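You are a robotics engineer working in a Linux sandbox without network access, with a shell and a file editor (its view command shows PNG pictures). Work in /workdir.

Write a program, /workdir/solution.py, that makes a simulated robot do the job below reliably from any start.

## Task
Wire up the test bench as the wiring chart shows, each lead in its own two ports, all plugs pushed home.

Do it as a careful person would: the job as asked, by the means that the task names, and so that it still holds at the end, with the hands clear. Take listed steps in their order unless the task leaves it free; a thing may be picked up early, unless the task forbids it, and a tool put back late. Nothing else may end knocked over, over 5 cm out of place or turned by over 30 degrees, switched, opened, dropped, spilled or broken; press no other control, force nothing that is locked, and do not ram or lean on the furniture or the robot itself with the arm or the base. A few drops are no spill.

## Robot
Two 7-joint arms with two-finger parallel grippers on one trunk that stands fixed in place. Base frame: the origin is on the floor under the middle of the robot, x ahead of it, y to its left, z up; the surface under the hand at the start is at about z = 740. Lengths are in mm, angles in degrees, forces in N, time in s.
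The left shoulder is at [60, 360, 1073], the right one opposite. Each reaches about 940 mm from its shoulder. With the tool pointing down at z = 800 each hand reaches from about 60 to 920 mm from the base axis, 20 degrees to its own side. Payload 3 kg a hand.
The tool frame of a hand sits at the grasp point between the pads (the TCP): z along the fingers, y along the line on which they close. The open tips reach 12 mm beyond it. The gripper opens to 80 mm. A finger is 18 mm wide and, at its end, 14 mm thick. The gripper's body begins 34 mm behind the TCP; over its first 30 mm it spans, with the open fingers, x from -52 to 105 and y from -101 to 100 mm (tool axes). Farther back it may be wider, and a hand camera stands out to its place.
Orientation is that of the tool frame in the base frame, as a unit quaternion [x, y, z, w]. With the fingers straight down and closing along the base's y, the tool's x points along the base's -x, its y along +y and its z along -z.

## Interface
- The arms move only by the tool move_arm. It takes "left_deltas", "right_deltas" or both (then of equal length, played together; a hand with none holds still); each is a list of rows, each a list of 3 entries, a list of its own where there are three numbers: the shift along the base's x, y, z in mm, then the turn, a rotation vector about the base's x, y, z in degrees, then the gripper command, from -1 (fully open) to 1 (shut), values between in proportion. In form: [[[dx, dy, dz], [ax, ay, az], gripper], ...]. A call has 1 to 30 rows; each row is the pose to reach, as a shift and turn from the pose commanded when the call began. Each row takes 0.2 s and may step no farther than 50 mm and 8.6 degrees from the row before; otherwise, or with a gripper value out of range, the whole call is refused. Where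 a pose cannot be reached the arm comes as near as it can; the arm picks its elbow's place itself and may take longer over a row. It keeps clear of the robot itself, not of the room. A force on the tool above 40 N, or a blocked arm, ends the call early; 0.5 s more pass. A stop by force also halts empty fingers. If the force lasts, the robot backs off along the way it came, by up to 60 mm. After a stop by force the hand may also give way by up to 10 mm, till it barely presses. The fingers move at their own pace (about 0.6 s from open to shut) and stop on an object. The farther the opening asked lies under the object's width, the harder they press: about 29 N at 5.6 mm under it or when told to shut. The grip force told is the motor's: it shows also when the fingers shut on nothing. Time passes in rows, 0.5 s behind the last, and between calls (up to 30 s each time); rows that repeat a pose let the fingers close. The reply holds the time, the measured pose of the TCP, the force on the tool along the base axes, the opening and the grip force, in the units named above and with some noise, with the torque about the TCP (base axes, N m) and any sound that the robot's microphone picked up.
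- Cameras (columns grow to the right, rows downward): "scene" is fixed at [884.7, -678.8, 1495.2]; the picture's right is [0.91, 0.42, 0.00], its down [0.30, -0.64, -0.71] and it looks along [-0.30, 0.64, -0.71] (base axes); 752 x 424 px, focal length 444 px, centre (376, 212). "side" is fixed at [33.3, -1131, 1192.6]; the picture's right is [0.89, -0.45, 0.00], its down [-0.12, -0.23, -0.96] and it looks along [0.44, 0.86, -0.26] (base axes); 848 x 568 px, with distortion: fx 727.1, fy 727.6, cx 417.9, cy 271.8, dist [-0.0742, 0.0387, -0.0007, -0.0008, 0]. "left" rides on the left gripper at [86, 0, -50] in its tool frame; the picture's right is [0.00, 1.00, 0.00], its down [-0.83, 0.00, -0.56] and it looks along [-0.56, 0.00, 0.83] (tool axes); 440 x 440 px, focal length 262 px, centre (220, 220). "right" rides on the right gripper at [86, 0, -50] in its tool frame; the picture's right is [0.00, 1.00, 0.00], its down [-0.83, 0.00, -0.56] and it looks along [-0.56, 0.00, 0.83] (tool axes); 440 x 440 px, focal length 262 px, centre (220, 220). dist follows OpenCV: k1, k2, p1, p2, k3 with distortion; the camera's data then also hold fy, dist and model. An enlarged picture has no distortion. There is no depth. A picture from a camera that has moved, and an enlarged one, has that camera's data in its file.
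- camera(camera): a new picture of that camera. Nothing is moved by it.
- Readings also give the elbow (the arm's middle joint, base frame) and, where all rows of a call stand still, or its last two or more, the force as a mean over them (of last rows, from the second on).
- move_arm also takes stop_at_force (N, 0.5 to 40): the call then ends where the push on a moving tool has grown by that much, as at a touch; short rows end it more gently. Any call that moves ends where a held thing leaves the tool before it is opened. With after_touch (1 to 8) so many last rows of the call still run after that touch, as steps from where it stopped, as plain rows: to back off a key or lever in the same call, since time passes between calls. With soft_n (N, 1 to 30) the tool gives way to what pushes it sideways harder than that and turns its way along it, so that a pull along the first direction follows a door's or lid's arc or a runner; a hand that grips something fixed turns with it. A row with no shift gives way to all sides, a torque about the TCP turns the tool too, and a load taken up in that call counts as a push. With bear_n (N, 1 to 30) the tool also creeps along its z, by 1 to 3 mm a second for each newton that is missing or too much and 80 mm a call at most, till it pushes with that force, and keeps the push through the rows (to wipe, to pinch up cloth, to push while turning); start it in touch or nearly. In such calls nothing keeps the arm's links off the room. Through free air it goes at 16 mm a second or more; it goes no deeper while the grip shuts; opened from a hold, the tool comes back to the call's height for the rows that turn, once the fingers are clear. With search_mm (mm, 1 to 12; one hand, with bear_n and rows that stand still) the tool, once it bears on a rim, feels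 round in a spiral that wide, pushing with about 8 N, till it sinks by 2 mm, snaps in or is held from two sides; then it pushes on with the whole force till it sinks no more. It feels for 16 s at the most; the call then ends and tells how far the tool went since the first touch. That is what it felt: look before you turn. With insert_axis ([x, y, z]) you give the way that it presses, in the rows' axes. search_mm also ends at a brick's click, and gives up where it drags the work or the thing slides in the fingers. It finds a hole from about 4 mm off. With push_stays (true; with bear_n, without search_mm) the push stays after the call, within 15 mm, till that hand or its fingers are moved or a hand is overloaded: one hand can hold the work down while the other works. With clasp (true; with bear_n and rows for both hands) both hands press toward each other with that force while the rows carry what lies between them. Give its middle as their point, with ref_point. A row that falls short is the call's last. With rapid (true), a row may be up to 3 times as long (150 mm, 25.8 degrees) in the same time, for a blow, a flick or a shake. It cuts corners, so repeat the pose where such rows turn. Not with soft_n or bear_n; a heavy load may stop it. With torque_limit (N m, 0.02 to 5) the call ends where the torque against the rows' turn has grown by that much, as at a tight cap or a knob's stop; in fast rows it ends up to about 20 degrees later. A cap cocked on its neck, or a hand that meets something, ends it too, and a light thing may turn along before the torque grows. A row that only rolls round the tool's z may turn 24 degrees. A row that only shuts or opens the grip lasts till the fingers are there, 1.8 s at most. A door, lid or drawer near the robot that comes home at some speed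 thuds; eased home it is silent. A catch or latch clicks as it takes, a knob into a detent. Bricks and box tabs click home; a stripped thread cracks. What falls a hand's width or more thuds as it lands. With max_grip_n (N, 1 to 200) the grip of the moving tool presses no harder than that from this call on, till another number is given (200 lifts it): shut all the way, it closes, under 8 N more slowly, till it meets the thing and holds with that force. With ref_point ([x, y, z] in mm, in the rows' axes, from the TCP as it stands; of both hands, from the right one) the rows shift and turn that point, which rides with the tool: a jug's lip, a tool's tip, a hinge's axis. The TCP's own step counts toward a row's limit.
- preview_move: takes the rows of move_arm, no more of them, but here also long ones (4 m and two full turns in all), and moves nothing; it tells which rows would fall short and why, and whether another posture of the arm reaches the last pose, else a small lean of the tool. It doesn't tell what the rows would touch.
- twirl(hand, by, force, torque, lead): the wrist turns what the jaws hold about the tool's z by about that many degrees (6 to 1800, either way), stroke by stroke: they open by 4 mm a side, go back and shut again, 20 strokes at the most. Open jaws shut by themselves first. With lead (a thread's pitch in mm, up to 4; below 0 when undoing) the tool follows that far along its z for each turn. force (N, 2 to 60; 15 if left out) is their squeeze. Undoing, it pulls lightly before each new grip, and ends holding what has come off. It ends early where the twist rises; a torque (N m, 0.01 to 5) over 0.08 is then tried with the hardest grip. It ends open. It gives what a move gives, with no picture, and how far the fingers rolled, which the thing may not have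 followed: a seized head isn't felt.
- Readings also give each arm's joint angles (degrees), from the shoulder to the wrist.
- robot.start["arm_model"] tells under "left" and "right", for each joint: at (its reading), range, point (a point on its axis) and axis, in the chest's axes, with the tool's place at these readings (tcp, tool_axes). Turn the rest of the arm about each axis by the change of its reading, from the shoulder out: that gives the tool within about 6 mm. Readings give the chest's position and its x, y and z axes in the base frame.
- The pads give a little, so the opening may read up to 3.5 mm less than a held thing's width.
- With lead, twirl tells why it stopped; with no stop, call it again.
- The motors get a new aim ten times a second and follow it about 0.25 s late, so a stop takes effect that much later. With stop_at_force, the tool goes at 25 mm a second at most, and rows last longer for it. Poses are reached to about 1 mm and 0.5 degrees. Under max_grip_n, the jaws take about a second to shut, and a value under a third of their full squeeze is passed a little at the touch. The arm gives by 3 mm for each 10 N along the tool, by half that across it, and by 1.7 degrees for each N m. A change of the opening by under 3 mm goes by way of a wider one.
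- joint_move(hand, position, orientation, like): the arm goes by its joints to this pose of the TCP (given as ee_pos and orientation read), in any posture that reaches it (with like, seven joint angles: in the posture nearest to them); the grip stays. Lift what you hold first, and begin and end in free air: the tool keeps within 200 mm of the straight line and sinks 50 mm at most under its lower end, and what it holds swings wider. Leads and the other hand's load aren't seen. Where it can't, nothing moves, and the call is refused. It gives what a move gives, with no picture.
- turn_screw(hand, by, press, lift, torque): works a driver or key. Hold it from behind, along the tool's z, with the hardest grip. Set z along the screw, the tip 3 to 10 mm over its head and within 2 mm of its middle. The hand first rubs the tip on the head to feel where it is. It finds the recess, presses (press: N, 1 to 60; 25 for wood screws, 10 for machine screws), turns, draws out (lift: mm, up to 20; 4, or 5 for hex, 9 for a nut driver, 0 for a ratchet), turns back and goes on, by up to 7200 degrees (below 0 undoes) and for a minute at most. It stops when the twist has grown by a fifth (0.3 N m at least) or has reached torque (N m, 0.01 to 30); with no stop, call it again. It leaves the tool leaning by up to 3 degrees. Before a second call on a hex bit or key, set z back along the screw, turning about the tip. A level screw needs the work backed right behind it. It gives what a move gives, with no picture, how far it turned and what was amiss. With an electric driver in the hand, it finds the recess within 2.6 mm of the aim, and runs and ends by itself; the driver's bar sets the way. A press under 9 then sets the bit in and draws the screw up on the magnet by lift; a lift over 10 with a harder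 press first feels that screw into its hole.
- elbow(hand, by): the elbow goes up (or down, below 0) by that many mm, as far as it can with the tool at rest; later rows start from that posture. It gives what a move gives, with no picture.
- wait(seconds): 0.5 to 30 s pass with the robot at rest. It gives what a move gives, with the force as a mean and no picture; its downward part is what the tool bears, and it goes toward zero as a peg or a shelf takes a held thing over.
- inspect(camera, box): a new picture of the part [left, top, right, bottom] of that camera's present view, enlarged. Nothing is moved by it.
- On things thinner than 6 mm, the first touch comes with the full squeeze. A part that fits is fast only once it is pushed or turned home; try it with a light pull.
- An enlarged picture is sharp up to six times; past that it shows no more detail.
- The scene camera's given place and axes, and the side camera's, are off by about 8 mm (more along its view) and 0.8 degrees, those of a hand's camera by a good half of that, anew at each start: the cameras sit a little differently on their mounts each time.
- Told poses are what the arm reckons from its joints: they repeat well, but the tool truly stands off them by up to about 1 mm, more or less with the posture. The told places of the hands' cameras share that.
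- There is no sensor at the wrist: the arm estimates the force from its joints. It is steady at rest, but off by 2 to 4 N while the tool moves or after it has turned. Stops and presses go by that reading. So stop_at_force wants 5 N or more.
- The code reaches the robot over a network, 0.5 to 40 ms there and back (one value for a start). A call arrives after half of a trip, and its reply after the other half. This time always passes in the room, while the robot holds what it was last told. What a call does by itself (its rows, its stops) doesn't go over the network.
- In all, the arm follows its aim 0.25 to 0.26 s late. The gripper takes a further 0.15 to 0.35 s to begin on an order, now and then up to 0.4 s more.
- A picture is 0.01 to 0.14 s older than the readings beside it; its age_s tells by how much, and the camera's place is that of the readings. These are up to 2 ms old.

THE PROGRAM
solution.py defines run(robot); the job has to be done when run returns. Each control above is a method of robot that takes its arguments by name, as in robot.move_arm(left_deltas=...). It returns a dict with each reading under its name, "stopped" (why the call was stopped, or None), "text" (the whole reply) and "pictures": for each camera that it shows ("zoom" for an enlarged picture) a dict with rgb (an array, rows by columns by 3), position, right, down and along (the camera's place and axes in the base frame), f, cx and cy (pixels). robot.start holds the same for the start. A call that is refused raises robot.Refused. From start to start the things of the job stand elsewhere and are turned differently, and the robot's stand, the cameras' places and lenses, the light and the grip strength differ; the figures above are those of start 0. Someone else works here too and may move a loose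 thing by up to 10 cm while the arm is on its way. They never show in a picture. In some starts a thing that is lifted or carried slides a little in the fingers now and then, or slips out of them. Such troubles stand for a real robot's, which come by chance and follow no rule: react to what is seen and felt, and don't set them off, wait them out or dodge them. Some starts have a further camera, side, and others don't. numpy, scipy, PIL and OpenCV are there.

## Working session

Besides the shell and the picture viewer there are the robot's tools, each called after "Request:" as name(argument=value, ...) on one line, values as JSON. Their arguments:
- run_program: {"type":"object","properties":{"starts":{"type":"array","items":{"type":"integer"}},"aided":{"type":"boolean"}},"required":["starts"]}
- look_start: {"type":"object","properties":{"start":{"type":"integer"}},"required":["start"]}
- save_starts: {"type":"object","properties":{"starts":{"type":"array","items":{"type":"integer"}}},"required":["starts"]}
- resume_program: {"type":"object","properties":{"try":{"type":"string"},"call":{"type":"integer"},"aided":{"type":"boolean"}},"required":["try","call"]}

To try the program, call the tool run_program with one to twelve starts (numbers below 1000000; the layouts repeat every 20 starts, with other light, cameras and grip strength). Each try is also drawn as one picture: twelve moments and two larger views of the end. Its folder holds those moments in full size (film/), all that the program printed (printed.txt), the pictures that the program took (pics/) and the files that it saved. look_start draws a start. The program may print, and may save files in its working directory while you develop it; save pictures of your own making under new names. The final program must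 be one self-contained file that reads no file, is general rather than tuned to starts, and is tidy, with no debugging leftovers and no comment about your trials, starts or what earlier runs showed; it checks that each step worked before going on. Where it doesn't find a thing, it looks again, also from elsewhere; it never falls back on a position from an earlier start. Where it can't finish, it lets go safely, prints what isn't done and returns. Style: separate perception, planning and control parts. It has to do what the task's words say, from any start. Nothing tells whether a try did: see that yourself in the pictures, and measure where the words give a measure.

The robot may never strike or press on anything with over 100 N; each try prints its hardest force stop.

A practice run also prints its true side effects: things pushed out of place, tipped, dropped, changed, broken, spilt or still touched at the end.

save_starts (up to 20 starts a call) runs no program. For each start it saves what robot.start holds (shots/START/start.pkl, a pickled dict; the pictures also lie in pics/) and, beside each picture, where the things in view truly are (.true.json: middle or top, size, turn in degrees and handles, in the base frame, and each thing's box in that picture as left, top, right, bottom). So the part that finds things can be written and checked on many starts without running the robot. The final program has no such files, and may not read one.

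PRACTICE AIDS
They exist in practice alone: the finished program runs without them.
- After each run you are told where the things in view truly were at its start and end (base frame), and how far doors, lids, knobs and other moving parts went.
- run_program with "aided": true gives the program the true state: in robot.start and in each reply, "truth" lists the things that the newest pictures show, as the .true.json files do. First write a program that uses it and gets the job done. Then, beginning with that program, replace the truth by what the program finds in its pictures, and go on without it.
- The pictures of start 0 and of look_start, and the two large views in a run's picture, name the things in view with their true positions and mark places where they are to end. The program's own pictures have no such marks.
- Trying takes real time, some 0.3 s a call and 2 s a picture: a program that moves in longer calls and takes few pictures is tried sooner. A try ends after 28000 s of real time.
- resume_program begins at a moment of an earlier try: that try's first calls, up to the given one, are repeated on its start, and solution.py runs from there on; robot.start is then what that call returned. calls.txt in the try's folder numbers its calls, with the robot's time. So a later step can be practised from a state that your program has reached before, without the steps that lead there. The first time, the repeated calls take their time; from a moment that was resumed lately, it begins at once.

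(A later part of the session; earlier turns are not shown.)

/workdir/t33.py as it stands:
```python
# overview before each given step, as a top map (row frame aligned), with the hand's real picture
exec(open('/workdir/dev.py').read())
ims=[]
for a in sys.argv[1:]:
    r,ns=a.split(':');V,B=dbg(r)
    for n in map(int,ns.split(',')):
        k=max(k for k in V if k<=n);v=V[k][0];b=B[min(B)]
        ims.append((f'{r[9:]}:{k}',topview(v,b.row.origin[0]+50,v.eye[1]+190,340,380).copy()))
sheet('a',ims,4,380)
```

Request:
run_program(starts=[116,110,106,101,103,104,105,107,109,114,118,119])

```text
start 116: the program ran to its end; ended at 1025 s after 601 calls; force stops 1, the hardest at 40 N; side effects: none; picture: runs/017_start116/film.png
truly, at the start (base frame, mm): black lead middle [500.0, 257.0, 743.0]; black plug middle [623.0, 257.0, 745.0], turned -103.0 degrees; black plug middle [609.0, 207.0, 745.0], turned -102.0 degrees; red lead middle [499.0, 186.0, 743.0]; red plug middle [611.0, 140.0, 745.0], turned -124.0 degrees; red plug middle [582.0, 96.0, 745.0], turned -124.0 degrees; blue lead middle [489.0, -3.0, 744.0]; blue plug middle [610.0, 23.0, 745.0], turned -90.0 degrees; blue plug middle [605.0, -31.0, 745.0], turned -88.0 degrees; yellow lead middle [543.0, -81.0, 743.0]; yellow plug middle [664.0, -85.0, 745.0], turned -104.0 degrees; yellow plug middle [652.0, -135.0, 745.0], turned -104.0 degrees; white lead middle [446.0, -273.0, 743.0]; white plug middle [549.0, -215.0, 744.0], turned -79.0 degrees; white plug middle [565.0, -268.0, 743.0], turned -72.0 degrees; green lead middle [442.0, -288.0, 743.0]
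truly, at the end (base frame, mm): black lead middle [592.0, 206.0, 754.0]; black plug middle [707.0, 270.0, 770.0], turned -90.0 degrees; black plug middle [707.0, 138.0, 770.0], turned -90.0 degrees; red lead middle [592.0, 155.0, 755.0]; red plug middle [707.0, 230.0, 770.0], turned -90.0 degrees; red plug middle [707.0, 100.0, 770.0], turned -90.0 degrees; blue lead middle [656.0, -73.0, 772.0]; blue plug middle [707.0, 40.0, 770.0], turned -90.0 degrees; blue plug middle [730.0, -84.0, 783.0], turned 83.0 degrees; yellow lead middle [663.0, -113.0, 771.0]; yellow plug middle [707.0, 2.0, 770.0], turned -90.0 degrees; yellow plug middle [730.0, -116.0, 783.0], turned 87.0 degrees; white lead middle [595.0, -282.0, 753.0]; white plug middle [706.0, -202.0, 770.0], turned -90.0 degrees; white plug middle [707.0, -369.0, 769.0], turned -90.0 degrees; green lead middle [598.0, -337.0, 754.0]
RESULT filled 14 attempts 36 real1487

start 110: the program ran to its end; ended at 595 s after 317 calls; force stops 0; side effects: none; picture: runs/017_start110/film.png
truly, at the start (base frame, mm): black lead middle [541.0, 440.0, 743.0]; black plug middle [652.0, 389.0, 745.0], turned -127.0 degrees; black plug middle [621.0, 348.0, 745.0], turned -127.0 degrees; red lead middle [559.0, 320.0, 743.0]; red plug middle [684.0, 307.0, 745.0], turned -121.0 degrees; red plug middle [657.0, 263.0, 745.0], turned -121.0 degrees; blue lead middle [486.0, 108.0, 743.0]; blue plug middle [592.0, 167.0, 745.0], turned -73.0 degrees; blue plug middle [607.0, 117.0, 745.0], turned -73.0 degrees; yellow lead middle [515.0, -28.0, 743.0]; yellow plug middle [614.0, 43.0, 745.0], turned -67.0 degrees; yellow plug middle [634.0, -5.0, 745.0], turned -67.0 degrees; white lead middle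 [492.0, -162.0, 742.0]; white plug middle [581.0, -84.0, 744.0], turned -62.0 degrees; white plug middle [606.0, -130.0, 743.0], turned -62.0 degrees; green lead middle [456.0, -236.0, 745.0]
truly, at the end (base frame, mm): black lead middle [591.0, 359.0, 755.0]; black plug middle [707.0, 420.0, 770.0], turned -90.0 degrees; black plug middle [707.0, 288.0, 770.0], turned -90.0 degrees; red lead middle [593.0, 298.0, 754.0]; red plug middle [707.0, 380.0, 770.0], turned -90.0 degrees; red plug middle [707.0, 250.0, 770.0], turned -90.0 degrees; blue lead middle [656.0, 77.0, 772.0]; blue plug middle [707.0, 190.0, 770.0], turned -90.0 degrees; blue plug middle [729.0, 66.0, 783.0], turned 83.0 degrees; yellow lead middle [664.0, 37.0, 772.0]; yellow plug middle [707.0, 152.0, 770.0], turned -90.0 degrees; yellow plug middle [729.0, 34.0, 783.0], turned 97.0 degrees; white lead middle [595.0, -132.0, 753.0]; white plug middle [705.0, -52.0, 770.0], turned -90.0 degrees; white plug middle [707.0, -219.0, 769.0], turned -90.0 degrees; green lead middle [598.0, -187.0, 755.0]
RESULT filled 14 attempts 16 real864

start 106: the program ran to its end; ended at 696 s after 395 calls; force stops 0; side effects: none; picture: runs/017_start106/film.png
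truly, at the start (base frame, mm): black lead middle [467.0, 342.0, 743.0]; black plug middle [587.0, 361.0, 745.0], turned -93.0 degrees; black plug middle [584.0, 309.0, 745.0], turned -93.0 degrees; red lead middle [525.0, 238.0, 743.0]; red plug middle [643.0, 264.0, 745.0], turned -90.0 degrees; red plug middle [643.0, 212.0, 745.0], turned -90.0 degrees; blue lead middle [490.0, 74.0, 743.0]; blue plug middle [603.0, 102.0, 745.0], turned -80.0 degrees; blue plug middle [612.0, 51.0, 745.0], turned -80.0 degrees; yellow lead middle [411.0, 1.0, 743.0]; yellow plug middle [530.0, 23.0, 745.0], turned -92.0 degrees; yellow plug middle [529.0, -28.0, 745.0], turned -92.0 degrees; white lead middle [381.0, -113.0, 742.0]; white plug middle [499.0, -101.0, 744.0], turned -97.0 degrees; white plug middle [493.0, -153.0, 743.0], turned -97.0 degrees; green lead middle [546.0, -225.0, 742.0]
truly, at the end (base frame, mm): black lead middle [542.0, 305.0, 752.0]; black plug middle [658.0, 370.0, 770.0], turned -90.0 degrees; black plug middle [657.0, 238.0, 770.0], turned -89.0 degrees; red lead middle [542.0, 258.0, 754.0]; red plug middle [658.0, 330.0, 770.0], turned -90.0 degrees; red plug middle [657.0, 200.0, 770.0], turned -90.0 degrees; blue lead middle [589.0, 49.0, 765.0]; blue plug middle [657.0, 140.0, 770.0], turned -90.0 degrees; blue plug middle [679.0, 16.0, 783.0], turned 83.0 degrees; yellow lead middle [602.0, -4.0, 771.0]; yellow plug middle [658.0, 102.0, 770.0], turned -90.0 degrees; yellow plug middle [679.0, -16.0, 783.0], turned 87.0 degrees; white lead middle [545.0, -184.0, 755.0]; white plug middle [656.0, -102.0, 770.0], turned -90.0 degrees; white plug middle [657.0, -269.0, 769.0], turned -90.0 degrees; green lead middle [549.0, -250.0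, 754.0]
RESULT filled 14 attempts 22 real1038

start 101: the program ran to its end; ended at 599 s after 324 calls; force stops 0; side effects: none; picture: runs/017_start101/film.png
truly, at the start (base frame, mm): black lead middle [587.0, 185.0, 743.0]; black plug middle [688.0, 236.0, 745.0], turned -62.0 degrees; black plug middle [712.0, 190.0, 745.0], turned -62.0 degrees; red lead middle [522.0, 107.0, 743.0]; red plug middle [641.0, 129.0, 745.0], turned -92.0 degrees; red plug middle [640.0, 77.0, 745.0], turned -92.0 degrees; blue lead middle [577.0, -42.0, 743.0]; blue plug middle [689.0, 4.0, 745.0], turned -80.0 degrees; blue plug middle [698.0, -47.0, 745.0], turned -80.0 degrees; yellow lead middle [582.0, -174.0, 746.0]; yellow plug middle [682.0, -106.0, 745.0], turned -67.0 degrees; yellow plug middle [702.0, -154.0, 745.0], turned -67.0 degrees; white lead middle [502.0, -253.0, 743.0]; white plug middle [612.0, -214.0, 744.0], turned -86.0 degrees; white plug middle [620.0, -264.0, 744.0], turned -82.0 degrees; green lead middle [618.0, -243.0, 742.0]
truly, at the end (base frame, mm): black lead middle [645.0, 228.0, 755.0]; black plug middle [757.0, 270.0, 770.0], turned -90.0 degrees; black plug middle [757.0, 138.0, 770.0], turned -91.0 degrees; red lead middle [641.0, 164.0, 755.0]; red plug middle [757.0, 230.0, 770.0], turned -90.0 degrees; red plug middle [757.0, 100.0, 770.0], turned -90.0 degrees; blue lead middle [704.0, -73.0, 772.0]; blue plug middle [757.0, 40.0, 770.0], turned -90.0 degrees; blue plug middle [779.0, -84.0, 783.0], turned 86.0 degrees; yellow lead middle [711.0, -116.0, 773.0]; yellow plug middle [757.0, 2.0, 770.0], turned -90.0 degrees; yellow plug middle [780.0, -116.0, 783.0], turned 98.0 degrees; white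 lead middle [645.0, -288.0, 754.0]; white plug middle [755.0, -202.0, 770.0], turned -90.0 degrees; white plug middle [757.0, -369.0, 769.0], turned -91.0 degrees; green lead middle [648.0, -342.0, 754.0]
RESULT filled 14 attempts 17 real900

start 103: the program ran to its end; ended at 672 s after 366 calls; force stops 0; side effects: none; picture: runs/017_start103/film.png
truly, at the start (base frame, mm): black lead middle [502.0, 455.0, 743.0]; black plug middle [614.0, 502.0, 745.0], turned -79.0 degrees; black plug middle [623.0, 451.0, 745.0], turned -79.0 degrees; red lead middle [568.0, 302.0, 743.0]; red plug middle [685.0, 336.0, 745.0], turned -86.0 degrees; red plug middle [688.0, 284.0, 745.0], turned -86.0 degrees; blue lead middle [523.0, 174.0, 743.0]; blue plug middle [638.0, 207.0, 745.0], turned -87.0 degrees; blue plug middle [644.0, 156.0, 746.0], turned -90.0 degrees; yellow lead middle [534.0, 144.0, 743.0]; yellow plug middle [659.0, 114.0, 745.0], turned -110.0 degrees; yellow plug middle [622.0, 71.0, 745.0], turned -117.0 degrees; white lead middle [520.0, -15.0, 742.0]; white plug middle [637.0, 1.0, 744.0], turned -95.0 degrees; white plug middle [633.0, -51.0, 743.0], turned -95.0 degrees; green lead middle [459.0, -186.0, 743.0]
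truly, at the end (base frame, mm): black lead middle [592.0, 410.0, 754.0]; black plug middle [707.0, 470.0, 770.0], turned -90.0 degrees; black plug middle [708.0, 338.0, 770.0], turned -90.0 degrees; red lead middle [591.0, 369.0, 755.0]; red plug middle [708.0, 430.0, 770.0], turned -90.0 degrees; red plug middle [708.0, 300.0, 770.0], turned -90.0 degrees; blue lead middle [694.0, 136.0, 785.0]; blue plug middle [707.0, 240.0, 770.0], turned -89.0 degrees; blue plug middle [729.0, 116.0, 783.0], turned 105.0 degrees; yellow lead middle [694.0, 80.0, 783.0]; yellow plug middle [708.0, 202.0, 770.0], turned -90.0 degrees; yellow plug middle [729.0, 84.0, 783.0], turned 86.0 degrees; white lead middle [595.0, -85.0, 754.0]; white plug middle [706.0, -2.0, 770.0], turned -90.0 degrees; white plug middle [707.0, -169.0, 769.0], turned -90.0 degrees; green lead middle [599.0, -146.0, 753.0]
RESULT filled 14 attempts 20 real1040

start 104: the program ran to its end; ended at 621 s after 338 calls; force stops 0; side effects: none; picture: runs/017_start104/film.png
truly, at the start (base frame, mm): black lead middle [532.0, 412.0, 743.0]; black plug middle [651.0, 437.0, 745.0], turned -90.0 degrees; black plug middle [650.0, 385.0, 745.0], turned -90.0 degrees; red lead middle [592.0, 225.0, 743.0]; red plug middle [702.0, 274.0, 745.0], turned -77.0 degrees; red plug middle [714.0, 224.0, 745.0], turned -77.0 degrees; blue lead middle [607.0, 141.0, 743.0]; blue plug middle [719.0, 184.0, 745.0], turned -79.0 degrees; blue plug middle [729.0, 135.0, 745.0], turned -93.0 degrees; yellow lead middle [569.0, 31.0, 743.0]; yellow plug middle [669.0, 88.0, 745.0], turned -71.0 degrees; yellow plug middle [694.0, 43.0, 745.0], turned -81.0 degrees; white lead middle [590.0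, -102.0, 742.0]; white plug middle [707.0, -88.0, 744.0], turned -96.0 degrees; white plug middle [702.0, -140.0, 743.0], turned -96.0 degrees; green lead middle [587.0, -273.0, 742.0]
truly, at the end (base frame, mm): black lead middle [641.0, 358.0, 754.0]; black plug middle [758.0, 420.0, 770.0], turned -90.0 degrees; black plug middle [757.0, 288.0, 770.0], turned -90.0 degrees; red lead middle [641.0, 319.0, 755.0]; red plug middle [758.0, 380.0, 770.0], turned -90.0 degrees; red plug middle [758.0, 250.0, 770.0], turned -90.0 degrees; blue lead middle [706.0, 77.0, 772.0]; blue plug middle [757.0, 190.0, 770.0], turned -90.0 degrees; blue plug middle [779.0, 66.0, 783.0], turned 91.0 degrees; yellow lead middle [713.0, 37.0, 772.0]; yellow plug middle [758.0, 152.0, 770.0], turned -90.0 degrees; yellow plug middle [779.0, 34.0, 783.0], turned 80.0 degrees; white lead middle [645.0, -132.0, 752.0]; white plug middle [755.0, -52.0, 770.0], turned -90.0 degrees; white plug middle [756.0, -219.0, 767.0], turned -91.0 degrees; green lead middle [648.0, -193.0, 754.0]
RESULT filled 14 attempts 18 real918

start 105: the program ran to its end; ended at 1512 s after 648 calls; force stops 0; side effects: none; picture: runs/017_start105/film.png
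truly, at the start (base frame, mm): black lead middle [469.0, 226.0, 744.0]; black plug middle [566.0, 294.0, 745.0], turned -70.0 degrees; black plug middle [592.0, 247.0, 746.0], turned -69.0 degrees; red lead middle [502.0, 211.0, 744.0]; red plug middle [629.0, 191.0, 745.0], turned -108.0 degrees; red plug middle [600.0, 155.0, 745.0], turned -107.0 degrees; blue lead middle [522.0, 107.0, 743.0]; blue plug middle [643.0, 95.0, 745.0], turned -109.0 degrees; blue plug middle [626.0, 46.0, 745.0], turned -111.0 degrees; yellow lead middle [500.0, -95.0, 744.0]; yellow plug middle [604.0, -29.0, 745.0], turned -69.0 degrees; yellow plug middle [619.0, -81.0, 745.0], turned -68.0 degrees; white lead middle [556.0, -145.0, 742.0]; white plug middle [671.0, -118.0, 744.0], turned -89.0 degrees; white plug middle [672.0, -170.0, 743.0], turned -89.0 degrees; green lead middle [525.0, -334.0, 742.0]
truly, at the end (base frame, mm): black lead middle [567.0, 306.0, 749.0]; black plug middle [708.0, 320.0, 770.0], turned -90.0 degrees; black plug middle [650.0, 253.0, 748.0], turned -75.0 degrees; red lead middle [592.0, 219.0, 753.0]; red plug middle [708.0, 280.0, 770.0], turned -90.0 degrees; red plug middle [707.0, 150.0, 770.0], turned -90.0 degrees; blue lead middle [656.0, -23.0, 771.0]; blue plug middle [707.0, 90.0, 770.0], turned -90.0 degrees; blue plug middle [729.0, -34.0, 783.0], turned 90.0 degrees; yellow lead middle [665.0, -64.0, 772.0]; yellow plug middle [707.0, 52.0, 770.0], turned -90.0 degrees; yellow plug middle [729.0, -66.0, 783.0], turned 93.0 degrees; white lead middle [595.0, -239.0, 756.0]; white plug middle [705.0, -152.0, 770.0], turned -90.0 degrees; white plug middle [707.0, -319.0, 769.0], turned -90.0 degrees; green lead middle [598.0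, -287.0, 753.0]
RESULT timeout

start 107: the program ran to its end; ended at 642 s after 351 calls; force stops 0; side effects: none; picture: runs/017_start107/film.png
truly, at the start (base frame, mm): black lead middle [590.0, 327.0, 743.0]; black plug middle [689.0, 367.0, 745.0], turned -59.0 degrees; black plug middle [715.0, 323.0, 745.0], turned -59.0 degrees; red lead middle [540.0, 253.0, 743.0]; red plug middle [661.0, 269.0, 745.0], turned -95.0 degrees; red plug middle [656.0, 217.0, 745.0], turned -95.0 degrees; blue lead middle [548.0, 126.0, 743.0]; blue plug middle [663.0, 165.0, 745.0], turned -84.0 degrees; blue plug middle [669.0, 113.0, 745.0], turned -84.0 degrees; yellow lead middle [498.0, 59.0, 744.0]; yellow plug middle [620.0, 52.0, 745.0], turned -105.0 degrees; yellow plug middle [605.0, 3.0, 745.0], turned -106.0 degrees; white lead middle [603.0, -31.0, 742.0]; white plug middle [681.0, 60.0, 744.0], turned -94.0 degrees; white plug middle [680.0, 8.0, 743.0], turned -94.0 degrees; green lead middle [581.0, -197.0, 742.0]
truly, at the end (base frame, mm): black lead middle [599.0, 384.0, 755.0]; black plug middle [708.0, 420.0, 770.0], turned -90.0 degrees; black plug middle [707.0, 288.0, 770.0], turned -90.0 degrees; red lead middle [591.0, 319.0, 755.0]; red plug middle [708.0, 380.0, 770.0], turned -90.0 degrees; red plug middle [707.0, 250.0, 770.0], turned -90.0 degrees; blue lead middle [666.0, 73.0, 766.0]; blue plug middle [708.0, 190.0, 770.0], turned -90.0 degrees; blue plug middle [729.0, 66.0, 783.0], turned 92.0 degrees; yellow lead middle [663.0, 38.0, 771.0]; yellow plug middle [707.0, 152.0, 770.0], turned -90.0 degrees; yellow plug middle [729.0, 34.0, 783.0], turned 84.0 degrees; white lead middle [606.0, -165.0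, 758.0]; white plug middle [706.0, -52.0, 770.0], turned -90.0 degrees; white plug middle [707.0, -220.0, 769.0], turned -90.0 degrees; green lead middle [598.0, -189.0, 753.0]
RESULT filled 14 attempts 19 real959

start 109: the program ran to its end; ended at 606 s after 322 calls; force stops 0; side effects: none; picture: runs/017_start109/film.png
truly, at the start (base frame, mm): black lead middle [421.0, 306.0, 743.0]; black plug middle [541.0, 294.0, 745.0], turned -108.0 degrees; black plug middle [525.0, 244.0, 745.0], turned -108.0 degrees; red lead middle [436.0, 176.0, 743.0]; red plug middle [557.0, 176.0, 745.0], turned -103.0 degrees; red plug middle [546.0, 125.0, 745.0], turned -103.0 degrees; blue lead middle [414.0, -10.0, 743.0]; blue plug middle [525.0, 39.0, 745.0], turned -78.0 degrees; blue plug middle [535.0, -12.0, 745.0], turned -78.0 degrees; yellow lead middle [385.0, -95.0, 743.0]; yellow plug middle [517.0, -72.0, 745.0], turned -87.0 degrees; yellow plug middle [488.0, -111.0, 745.0], turned -82.0 degrees; white lead middle [473.0, -187.0, 742.0]; white plug middle [593.0, -189.0, 744.0], turned -101.0 degrees; white plug middle [579.0, -238.0, 743.0], turned -104.0 degrees; green lead middle [393.0, -283.0, 742.0]
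truly, at the end (base frame, mm): black lead middle [492.0, 260.0, 754.0]; black plug middle [608.0, 320.0, 770.0], turned -90.0 degrees; black plug middle [607.0, 188.0, 770.0], turned -90.0 degrees; red lead middle [491.0, 219.0, 755.0]; red plug middle [608.0, 280.0, 770.0], turned -90.0 degrees; red plug middle [607.0, 150.0, 770.0], turned -90.0 degrees; blue lead middle [568.0, -27.0, 766.0]; blue plug middle [607.0, 90.0, 770.0], turned -90.0 degrees; blue plug middle [629.0, -34.0, 783.0], turned 93.0 degrees; yellow lead middle [564.0, -63.0, 771.0]; yellow plug middle [607.0, 52.0, 770.0], turned -90.0 degrees; yellow plug middle [629.0, -66.0, 783.0], turned 91.0 degrees; white lead middle [495.0, -232.0, 754.0]; white plug middle [605.0, -152.0, 770.0], turned -90.0 degrees; white plug middle [607.0, -319.0, 769.0], turned -90.0 degrees; green lead middle [498.0, -288.0, 755.0]
RESULT filled 14 attempts 17 real901

start 114: the program ran to its end; ended at 705 s after 387 calls; force stops 0; side effects: none; picture: runs/017_start114/film.png
truly, at the start (base frame, mm): black lead middle [377.0, 207.0, 744.0]; black plug middle [461.0, 297.0, 745.0], turned -57.0 degrees; black plug middle [488.0, 252.0, 745.0], turned -52.0 degrees; red lead middle [480.0, 194.0, 743.0]; red plug middle [567.0, 278.0, 745.0], turned -59.0 degrees; red plug middle [595.0, 234.0, 745.0], turned -59.0 degrees; blue lead middle [383.0, 42.0, 744.0]; blue plug middle [490.0, 100.0, 745.0], turned -73.0 degrees; blue plug middle [504.0, 51.0, 745.0], turned -74.0 degrees; yellow lead middle [443.0, 16.0, 743.0]; yellow plug middle [563.0, 6.0, 745.0], turned -107.0 degrees; yellow plug middle [548.0, -44.0, 745.0], turned -107.0 degrees; white lead middle [463.0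, -107.0, 742.0]; white plug middle [573.0, -150.0, 744.0], turned -124.0 degrees; white plug middle [544.0, -193.0, 743.0], turned -124.0 degrees; green lead middle [382.0, -306.0, 742.0]
truly, at the end (base frame, mm): black lead middle [491.0, 256.0, 755.0]; black plug middle [608.0, 320.0, 770.0], turned -90.0 degrees; black plug middle [607.0, 188.0, 770.0], turned -90.0 degrees; red lead middle [492.0, 206.0, 753.0]; red plug middle [608.0, 280.0, 770.0], turned -90.0 degrees; red plug middle [607.0, 150.0, 770.0], turned -90.0 degrees; blue lead middle [563.0, -26.0, 776.0]; blue plug middle [607.0, 90.0, 770.0], turned -90.0 degrees; blue plug middle [630.0, -34.0, 783.0], turned 82.0 degrees; yellow lead middle [546.0, -49.0, 770.0]; yellow plug middle [608.0, 52.0, 770.0], turned -90.0 degrees; yellow plug middle [629.0, -66.0, 783.0], turned 94.0 degrees; white lead middle [495.0, -235.0, 755.0]; white plug middle [605.0, -152.0, 770.0], turned -90.0 degrees; white plug middle [607.0, -319.0, 769.0], turned -90.0 degrees; green lead middle [499.0, -296.0, 753.0]
RESULT filled 14 attempts 21 real1052

start 118: the program ran to its end; ended at 617 s after 331 calls; force stops 0; side effects: none; picture: runs/017_start118/film.png
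truly, at the start (base frame, mm): black lead middle [392.0, 249.0, 743.0]; black plug middle [484.0, 328.0, 745.0], turned -62.0 degrees; black plug middle [508.0, 282.0, 745.0], turned -62.0 degrees; red lead middle [449.0, 90.0, 743.0]; red plug middle [541.0, 168.0, 745.0], turned -64.0 degrees; red plug middle [567.0, 123.0, 745.0], turned -61.0 degrees; blue lead middle [425.0, 96.0, 745.0]; blue plug middle [540.0, 68.0, 745.0], turned -107.0 degrees; blue plug middle [522.0, 23.0, 745.0], turned -116.0 degrees; yellow lead middle [449.0, -89.0, 743.0]; yellow plug middle [564.0, -50.0, 745.0], turned -84.0 degrees; yellow plug middle [570.0, -101.0, 745.0], turned -84.0 degrees; white lead middle [338.0, -168.0, 742.0]; white plug middle [454.0, -146.0, 744.0], turned -92.0 degrees; white plug middle [453.0, -198.0, 743.0], turned -92.0 degrees; green lead middle [446.0, -184.0, 746.0]
truly, at the end (base frame, mm): black lead middle [491.0, 255.0, 755.0]; black plug middle [607.0, 320.0, 770.0], turned -90.0 degrees; black plug middle [607.0, 188.0, 770.0], turned -90.0 degrees; red lead middle [492.0, 203.0, 754.0]; red plug middle [607.0, 280.0, 770.0], turned -90.0 degrees; red plug middle [607.0, 150.0, 770.0], turned -90.0 degrees; blue lead middle [555.0, -22.0, 771.0]; blue plug middle [607.0, 90.0, 770.0], turned -90.0 degrees; blue plug middle [629.0, -34.0, 783.0], turned 89.0 degrees; yellow lead middle [562.0, -63.0, 772.0]; yellow plug middle [607.0, 52.0, 770.0], turned -90.0 degrees; yellow plug middle [629.0, -66.0, 783.0], turned 82.0 degrees; white lead middle [495.0, -239.0, 754.0]; white plug middle [606.0, -152.0, 770.0], turned -90.0 degrees; white plug middle [607.0, -319.0, 769.0], turned -90.0 degrees; green lead middle [497.0, -292.0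, 756.0]
RESULT filled 14 attempts 17 real938

start 119: the program ran to its end; ended at 632 s after 341 calls; force stops 0; side effects: none; picture: runs/017_start119/film.png
truly, at the start (base frame, mm): black lead middle [467.0, 340.0, 743.0]; black plug middle [548.0, 431.0, 745.0], turned -54.0 degrees; black plug middle [578.0, 389.0, 745.0], turned -54.0 degrees; red lead middle [416.0, 286.0, 744.0]; red plug middle [536.0, 301.0, 745.0], turned -95.0 degrees; red plug middle [532.0, 250.0, 745.0], turned -95.0 degrees; blue lead middle [475.0, 122.0, 743.0]; blue plug middle [594.0, 146.0, 745.0], turned -91.0 degrees; blue plug middle [593.0, 94.0, 745.0], turned -91.0 degrees; yellow lead middle [358.0, 6.0, 743.0]; yellow plug middle [467.0, 58.0, 745.0], turned -77.0 degrees; yellow plug middle [479.0, 8.0, 745.0], turned -77.0 degrees; white lead middle [479.0, -64.0, 742.0]; white plug middle [596.0, -79.0, 744.0], turned -110.0 degrees; white plug middle [579.0, -128.0, 743.0], turned -110.0 degrees; green lead middle [326.0, -199.0, 741.0]
truly, at the end (base frame, mm): black lead middle [491.0, 351.0, 754.0]; black plug middle [607.0, 420.0, 770.0], turned -90.0 degrees; black plug middle [607.0, 288.0, 770.0], turned -90.0 degrees; red lead middle [491.0, 311.0, 755.0]; red plug middle [607.0, 380.0, 770.0], turned -90.0 degrees; red plug middle [607.0, 250.0, 770.0], turned -90.0 degrees; blue lead middle [567.0, 72.0, 766.0]; blue plug middle [607.0, 190.0, 770.0], turned -90.0 degrees; blue plug middle [629.0, 66.0, 783.0], turned 89.0 degrees; yellow lead middle [562.0, 37.0, 772.0]; yellow plug middle [607.0, 152.0, 770.0], turned -90.0 degrees; yellow plug middle [629.0, 34.0, 783.0], turned 85.0 degrees; white lead middle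 [495.0, -131.0, 752.0]; white plug middle [606.0, -52.0, 770.0], turned -90.0 degrees; white plug middle [606.0, -219.0, 768.0], turned -91.0 degrees; green lead middle [498.0, -188.0, 754.0]
RESULT filled 14 attempts 18 real942
```

```bash
cd /workdir; cp -r parts parts_v5; for r in 017_start105 017_start116; do echo == $r; python3 lg.py $r; done
```

```text
== 017_start105
41:- 59:+ 
74 IN- blaa 658,308 #0 PRE |21° s.78 |OK cable@594,280 f-0.1 w2.6 |laid 577,235
91 IN- blaa 627,301 #1 PRE |53° s.86 |OK cable@582,253 f0.1 w2.9 |laid 571,236
106:IN+ 121:LO 
136 COM blua 623,45 #0 PRE |-15° s.93 |OK p0 l13 f1.3 w9.8 |laid 578,24
149:HI 
164 IN- blaa 618,279 #2 |56° s.77 |OK l40 l25.5 f0.9 w9.8 |176 went[8.4, 3.2, -0] |179 went[9.0, 0.1, 8] |FAIL [-23.4 -0.1 7.3] w9.8 |touch |laid 611,247
188 A whic 671,-169 #0 PRE |2° s.90 |OK p0 l21 f1.1 w11.5 |laid 607,-160
205:2 220:B 235:3 250:C 
265 IN- blaa 644,249 #3 |23° s.83 |OK l40 l18.5 f1.2 w10.1 |278 went[1.4, 0.9, 0] |281 went[0.1, -0.8, 6] |FAIL [-20.1 -1.1 7.1] w10.1 |laid 626,238
290 IN- blaa 650,242 #4 |17° s.89 |OK l40 l18.5 f1.1 w10.1 |300 went[1.4, -1.3, 1] |303 went[0.2, -1.1, 5] |FAIL [-20.1 -2.5 6.] w10.1 |laid 627,241
312 IN- blaa 649,244 #5 |15° s.89 |OK l40 l18.5 f1.3 w10.1 |323 went[1.1, -2.2, 0] |326 went[0.3, -0.5, 5] |FAIL [-21.1 -2.6 6.1] w10.1 |laid 626,245
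335 IN- blaa 649,248 #6 |15° s.88 |OK l40 l18.5 f1.2 w10.1 |346 went[1.3, -1.5, 0] |349 went[0.5, -0.9, 6] |FAIL [-21.1 -1.1 6.9] w10.1 |touch |laid 627,248
358 IN- blaa 649,253 #7 |15° s.87 |OK l45 l19.0 f1.0 w10.1 |368 went[2.7, -1.8, 0] |371 went[1.0, -1.5, 6] |FAIL [-20.7 -1.4 6.2] w10.1 |touch |laid 625,243
380:A 399:1 414:V 435:COM 
453 IN- blaa 649,245 #8 |11° s.85 |OK l40 l18.5 f0.5 w10.1 |463 went[1.3, -0.9, 1] |466 went[0.1, -0.9, 5] |FAIL [-20.4 -2.6 8.] w10.1 |laid 627,244
475 IN- blaa 649,247 #9 |13° s.89 |OK l40 l18.5 f0.9 w9.8 |485 went[1.0, -1.8, 1] |488 went[0.5, -0.4, 6] |FAIL [-20.7 -0.5 5.8] w10.1 |laid 628,246
497 IN- blaa 649,250 #10 |15° s.87 |OK l40 l18.5 f0.7 w10.1 |507 went[0.9, -0.2, 0] |510 went[0.1, -1.4, 6] |FAIL [-20.3 -0.9 6.] w10.1 |laid 628,242
519 IN- blaa 649,245 #11 |13° s.88 |OK l40 l18.5 f0.8 w10.1 |529 went[0.4, -1.5, 0] |532 went[0.7, -1.1, 5] |FAIL [-20.9 -2. 6.] w10.1 |laid 628,246
541 IN- blaa 649,248 #12 |13° s.88 |OK l40 l18.5 f1.6 w10.1 |551 went[1.9, -0.3, 1] |554 went[0.2, -0.8, 6] |FAIL [-20.8 -1.4 6.1] w9.8 |touch |laid 627,247
563 IN- blaa 650,253 #13 |17° s.84 |OK l40 l18.5 f1.2 w9.8 |573 went[1.0, -1.3, 1] |576 went[0.2, -1.0, 6] |FAIL [-20.3 -0.6 6.5] w9.6 |laid 627,243
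585 IN- blaa 649,248 #14 |17° s.88 |OK l40 l18.5 f1.2 w10.1 |595 went[1.3, 0.8, 0] |598 went[0.1, -0.6, 5] |FAIL [-20.9 -0.9 5.8] w10.1 |laid 627,248
607 IN- blaa 650,253 #15 |13° s.88 |OK l40 l18.5 f1.0 w10.1 |617 went[1.0, -1.1, 0] |620 went[0.1, -0.7, 6] |FAIL [-20.2 -1. 5.8] w10.1 |laid 627,243
629 IN- blaa 650,247 #16 |15° s.89 |OK l40 l18.5 f1.0 w10.1 |639 went[1.4, -0.8, 1] |642 went[0.4, -1.1, 6] |FAIL [-20.7 -1.3 5.7] w10.1 |649 RESULT timeout

== 017_start116
41:- 59:+ 
74 IN- blaa 666,199 #0 |-51° s.75 |84 FORCE40 |no l40 l18.5 f1.0 w9.8
89 IN- blaa 665,200 #1 |-53° s.76 |OK cable@570,257 f0.0 w2.9 |99 HEARD: POP |laid 545,152 |m108 supply +:None
110:IN+ 125:LO 141:HI 
156 IN- blaa 631,175 #2 |-13° s.83 |OK cable@500,185 f0.8 w2.6 |laid 508,215
171 IN- blaa 637,189 #3 |-28° s.81 |OK cable@507,211 f0.4 w2.6 |laid 523,187
187:1 
203 2 grea 556,-316 #0 PRE |-26° s.85 |OK p0 l13 f0.7 w15.3 |laid 608,-307
217:2 232:A 247:B 262:3 277:C 
292 IN- blaa 657,192 #4 |-8° s.81 |touch |no cable@527,181 f3.2 w0.0
306 IN- blaa 658,191 #5 |-6° s.81 |OK p20 l16.0 f0.7 w9.9 |316 HEARD: POP |laid 597,110
323:IN+ 
338 COM blua 606,-32 #0 PRE |-2° s.92 |OK p0 l13 f1.0 w9.9 |laid 568,-52
351:V 371:COM 
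389 IN- blaa 658,188 #6 |-8° s.84 |OK cable@587,191 f0.1 w2.9 |laid 576,143
406 IN- blaa 644,171 #7 |17° s.81 |touch |no cable@515,138 f3.0 w0.0
419 + reda 660,197 #2 |43° s.93 |OK p20 l6 f2.4 w9.8 |laid 617,221
433 IN- blaa 606,241 #8 |39° s.73 |touch |no p0 l28 f6.1 w0.0
444 IN- blaa 616,227 #9 |24° s.85 |OK cable@492,187 f-0.2 w2.6 |laid 517,191
459 IN- blaa 637,225 #10 |36° s.85 |OK cable@519,184 f0.1 w2.6 |laid 528,206
475 + reda 674,224 #3 |11° s.92 |481 REFUSED joint_move it found no way there; nothing moved |485 short  joint 1, 3 at its end (1 is at  |no l40 l18.5 f1.0 w2.6
490 IN- blaa 648,225 #11 |21° s.85 |touch |OK cable@526,202 f-0.2 w2.6 |laid 525,198
508 + reda 669,220 #4 |15° s.92 |OK cable@562,191 f0.2 w2.9 |laid 527,169
523 + reda 633,205 #5 |21° s.88 |touch |OK p0 l6 f4.3 w9.8 |touch |laid 585,234
537:+ 
554 IN- blaa 602,284 #12 |79° s.81 |OK cable@596,247 f-0.2 w2.1 |laid 600,175
569 IN- blaa 641,174 #13 |0° s.83 |OK l40 l18.5 f0.8 w9.8 |IN |m590 |m592 |593 short |m594 |m597 |m599 |599 RESULT filled 14 attempts 36 real1487
```

```bash
cd /workdir && for r in 106 103 107 114 104 119 110 101 109 118; do echo == $r; python3 lg.py 017_start$r; done
```

```text
== 106
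41:- 
58 IN- blaa 580,309 #0 PRE |-4° s.90 |OK p0 l13 f1.1 w9.6 |laid 569,239
73:IN+ 
88 HI yela 528,24 #0 PRE |0° s.91 |OK p0 l13 f3.9 w9.4 |laid 598,14
101:LO 116:IN- 
133 + reda 641,264 #0 |0° s.91 |no cable@611,264 f0.1 w3.9
146 2 grea 659,-263 #0 PRE |-34° s.68 |OK p20 l28 f1.2 w14.8 |laid 558,-245
161 A whic 498,-153 #0 PRE |-8° s.84 |OK p0 l13 f4.6 w11.2 |laid 526,-143
174:3 
189 A whic 531,-142 #1 PRE |0° s.90 |OK p0 l6 f2.7 w11.2 |laid 465,-141
203:C 
218 V yela 528,-31 #0 PRE |6° s.85 |OK p0 l13 f0.5 w9.9 |laid 489,-19
233:1 249:2 265:B 281:A 296:HI 
312 + reda 642,264 #1 |-2° s.92 |OK cable@582,269 f0.2 w1.8 |laid 538,318
327:+ 344:COM 
362 V yela 503,-37 #1 |-52° s.82 |OK l45 l19.0 f0.6 w9.6 |IN |m384 |m386 |m388 |m391 |m393 |393 RESULT filled 14 attempts 22 real1038

== 103
41:- 
60 IN- blaa 623,450 #0 PRE |19° s.87 |OK p0 l13 f0.6 w9.9 |laid 639,388
75:+ 92:IN- 109:IN+ 126:LO 141:HI 156:1 172:B 187:C 
202 2 grea 557,-125 #0 PRE |30° s.87 |OK p0 l13 f1.2 w15.2 |laid 608,-112
215 3 oraa 688,-142 #0 PRE |11° s.88 |OK p0 l13 f0.3 w15.0 |laid 648,-202
228:A 243:2 258:3 
273 COM blua 698,176 #0 PRE |-43° s.88 |touch |OK cable@567,199 f3.2 w1.3 |laid 526,153
290 COM blua 698,176 #1 PRE |NONE
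294:V 
314 COM blua 649,234 #2 |66° s.83 |OK p20 l13 f0.6 w9.7 |laid 519,193
331 COM blua 541,218 #3 |45° s.94 |OK l45 l19.0 f0.7 w9.2 |IN |m355 |m357 |m359 |m362 |m364 |364 RESULT filled 14 attempts 20 real1040

== 107
41:2 58:3 
73 C orac 709,-389 #0 |15° s.66 |no p0 l13.5 f6.2 w14.7
84 C orac 709,-389 #1 awk |15° s.66 |no p0 l28 f1.5 w0.0
94 C orac 709,-389 #2 awk |15° s.66 |OK cable@630,-333 f0.2 w1.3 |touch |laid 588,-214
109:C 124:B 
139 IN- blaa 713,321 #0 PRE |30° s.84 |OK cable@658,296 f-0.2 w1.3 |laid 567,317
155:- 172:+ 189:IN- 204:IN+ 
221 V yela 601,5 #0 PRE |-17° s.90 |OK p0 l21 f0.9 w9.6 |laid 539,33
234:A 250:1 265:LO 281:HI 297:COM 
318 V yela 558,35 #1 |-45° s.91 |OK l45 l19.0 f0.6 w9.9 |IN |m340 |m342 |m344 |m347 |m349 |349 RESULT filled 14 attempts 19 real959

== 114
41:- 58:LO 
76 IN- blaa 497,250 #0 PRE |11° s.82 |OK p0 l21 f4.8 w9.8 |laid 480,200
89:IN+ 
104 COM blua 508,48 #0 PRE |15° s.92 |OK p0 l6 f0.9 w9.8 |laid 474,6
117:HI 
132 B grec 492,-339 #0 PRE |-6° s.83 |OK p0 l21 f1.2 w11.3 |laid 537,-390
146:3 161:B 
176 2 grea 498,-291 #0 PRE |9° s.77 |OK cable@406,-311 f0.2 w2.3 |laid 452,-356
191 2 grea 506,-282 #1 PRE |68° s.75 |OK p0 l6 f2.3 w15.2 |laid 492,-216
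205:C 220:A 235:1 251:2 266:IN- 284:+ 
299 COM blua 489,-13 #1 PRE |-30° s.93 |OK p0 l13 f3.8 w9.8 |laid 457,7
315:V 
335 COM blua 508,-50 #2 |-56° s.92 |OK cable@466,6 f0.8 w2.0 |laid 376,-33
352 COM blua 444,-43 #3 |-28° s.92 |OK l45 l19.0 f0.6 w9.8 |IN |m376 |m378 |m380 |m383 |m385 |385 RESULT filled 14 attempts 21 real1052

== 104
41:- 
58 IN- blaa 652,381 #0 PRE |9° s.86 |OK p0 l13 f0.8 w9.9 |laid 658,331
74:+ 91:IN- 106:IN+ 
123 LO blua 716,184 #0 PRE |11° s.90 |OK p0 l21 f1.6 w9.9 |laid 671,213
136 COM blua 727,136 #0 PRE |2° s.91 |OK p20 l13 f0.7 w9.9 |laid 631,126
149:LO 164:HI 179:1 195:2 210:B 225:A 240:C 
255 3 oraa 641,-251 #0 |21° s.89 |OK p0 l6 f0.8 w15.2 |laid 703,-245
268:3 284:V 
305 COM blua 645,121 #1 |-8° s.88 |OK l45 l19.0 f1.1 w9.5 |IN |m327 |m329 |330 short |m331 |m334 |m336 |336 RESULT filled 14 attempts 18 real918

== 119
41:IN+ 
56 HI yela 464,58 #0 PRE |15° s.91 |OK p0 l13 f4.5 w9.7 |laid 419,48
69:LO 84:HI 
100 + reda 536,302 #0 PRE |-8° s.88 |OK p0 l13 f0.7 w9.7 |laid 488,352
113:IN- 
132 - blaa 544,429 #0 |39° s.80 |OK l40 l18.5 f1.4 w9.5 |IN |148 short the arm would meet the robot's b
149 + reda 500,361 #1 |39° s.87 |OK l40 l18.5 f1.6 w9.5 |IN |167 short the arm would meet the robot's b
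168 2 grea 440,-166 #0 PRE |4° s.85 |OK p0 l13 f0.6 w15.1 |laid 409,-177
184:1 
199 2 grea 412,-176 #1 PRE |0° s.88 |OK p0 l13 f1.0 w15.1 |laid 500,-157
212:2 227:A 242:B 257:3 272:C 287:COM 
308 V yela 482,6 #0 |-41° s.86 |OK l45 l19.0 f1.1 w9.7 |IN |m330 |m332 |m334 |m337 |m339 |339 RESULT filled 14 attempts 18 real942

== 110
41 IN- blaa 622,347 #0 PRE |-39° s.81 |OK p0 l13 f3.8 w9.6 |laid 579,319
54:- 72:+ 89:IN+ 106:LO 121:HI 136:1 152:C 167:IN- 185:2 204:A 219:B 234:3 
249 COM blua 608,115 #0 PRE |0° s.92 |OK p0 l13 f1.2 w9.6 |laid 569,103
263:V 
284 COM blua 577,92 #1 |-32° s.91 |OK l45 l19.0 f0.4 w9.9 |IN |m306 |m308 |m310 |m313 |m315 |315 RESULT filled 14 attempts 16 real864

== 101
41:IN+ 56:LO 71:HI 86:- 103:+ 120:IN- 
137 1 whia 615,-216 #0 PRE |6° s.86 |OK p0 l13 f4.2 w14.7 |laid 688,-193
153:B 168:C 
183 3 oraa 731,-470 #0 PRE |13° s.89 |OK p0 l28 f1.2 w15.4 |laid 653,-473
196:A 211:2 226:1 242:3 
257 COM blua 696,-47 #0 PRE |259 short |6° s.86 |OK p0 l13 f0.4 w9.4 |laid 618,-48
271:V 
291 COM blua 627,-63 #1 |-36° s.87 |OK l45 l19.0 f0.7 w9.4 |IN |m313 |314 short |m315 |316 short |m317 |m320 |m322 |322 RESULT filled 14 attempts 17 real900

== 109
41:- 58:+ 73:IN- 88:IN+ 105:LO 120:HI 
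135 3 oraa 473,-423 #0 PRE |-32° s.92 |OK p0 l13 f1.3 w15.2 |laid 448,-392
149 C orac 446,-466 #0 PRE |-34° s.89 |OK p0 l13 f1.2 w11.2 |laid 486,-477
162:C 177:1 
192 3 oraa 465,-385 #1 PRE |36° s.90 |OK p0 l13 f1.5 w15.2 |laid 417,-374
205:2 220:A 235:B 250:3 266:COM 
287 V yela 493,-113 #0 |-45° s.92 |OK l45 l19.0 f1.0 w9.4 |IN |m311 |m313 |m315 |m318 |m320 |320 RESULT filled 14 attempts 17 real901

== 118
41 + reda 538,166 #0 PRE |26° s.91 |OK p0 l13 f0.7 w9.5 |laid 537,235
54:IN- 71:+ 86:- 103:IN+ 120:LO 
135 COM blua 517,24 #0 PRE |-26° s.92 |OK p0 l13 f1.4 w9.3 |laid 467,-6
149:HI 165:C 181:B 196:3 211:A 226:2 242:1 257:V 
278 COM blua 472,-10 #1 |-32° s.90 |OK l45 l19.0 f1.1 w9.3 |IN |m300 |m302 |m304 |m307 charger 3:2.5 |OK p0 l13.5 f0.9 w14.8 |m318 |m320 |m322 |m325 |m327 |m329 |329 RESULT filled 14 attempts 17 real938
```

```bash
cd /workdir && sed -n '/^\[74 /,/^\[89 /p' runs/017_start116/log.txt | cut -c1-330; sed -n '75,88p' runs/017_start116/calls.txt; python3 t33.py 017_start105:41,59,74,91,106,164,188,290; cp v/a.png v/b.png; python3 t31.py 017_start105:164 017_start105:265 017_start105:290 017_start105:475
```

```text
[74 t130] STEP tester IN- leaning black/a [665.7 198.7] -49 s0.60 try 0  j [ -26.  -11.   42.  149. -101.    4.  -64.] loose 12 / 12 real200 cpu25
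[78 t138] close_look black/a [666.7 200.2] -51 s0.75 
[84 t154]   ~ move_arm stopped in row 17 (left hand): the force on the tool passed its limit at 40 N (the readings are from after the stop); the commanded pose is now the me
[87 t157] close_on False banana leaning tilt40 lead18.5 floor1.0 gap3.5 skew0 at [700.4 230. ] shut9.8
[89 t159] STEP tester IN- leaning black/a [664.7 200.2] -51 s0.60 try 1  j [ 126.   28. -109.  156.  -57.  -12.  -96.] loose 12 / 12 real232 cpu32
75 132.1 s move_arm
76 135.2 s joint_move
77 137.5 s move_arm
78 137.5 s inspect
79 141.6 s move_arm
80 141.6 s inspect
81 145.9 s move_arm
82 149.3 s joint_move
83 150.0 s move_arm
84 153.9 s move_arm
85 154.8 s move_arm
86 155.9 s move_arm
87 156.7 s move_arm
88 159.0 s move_arm
```

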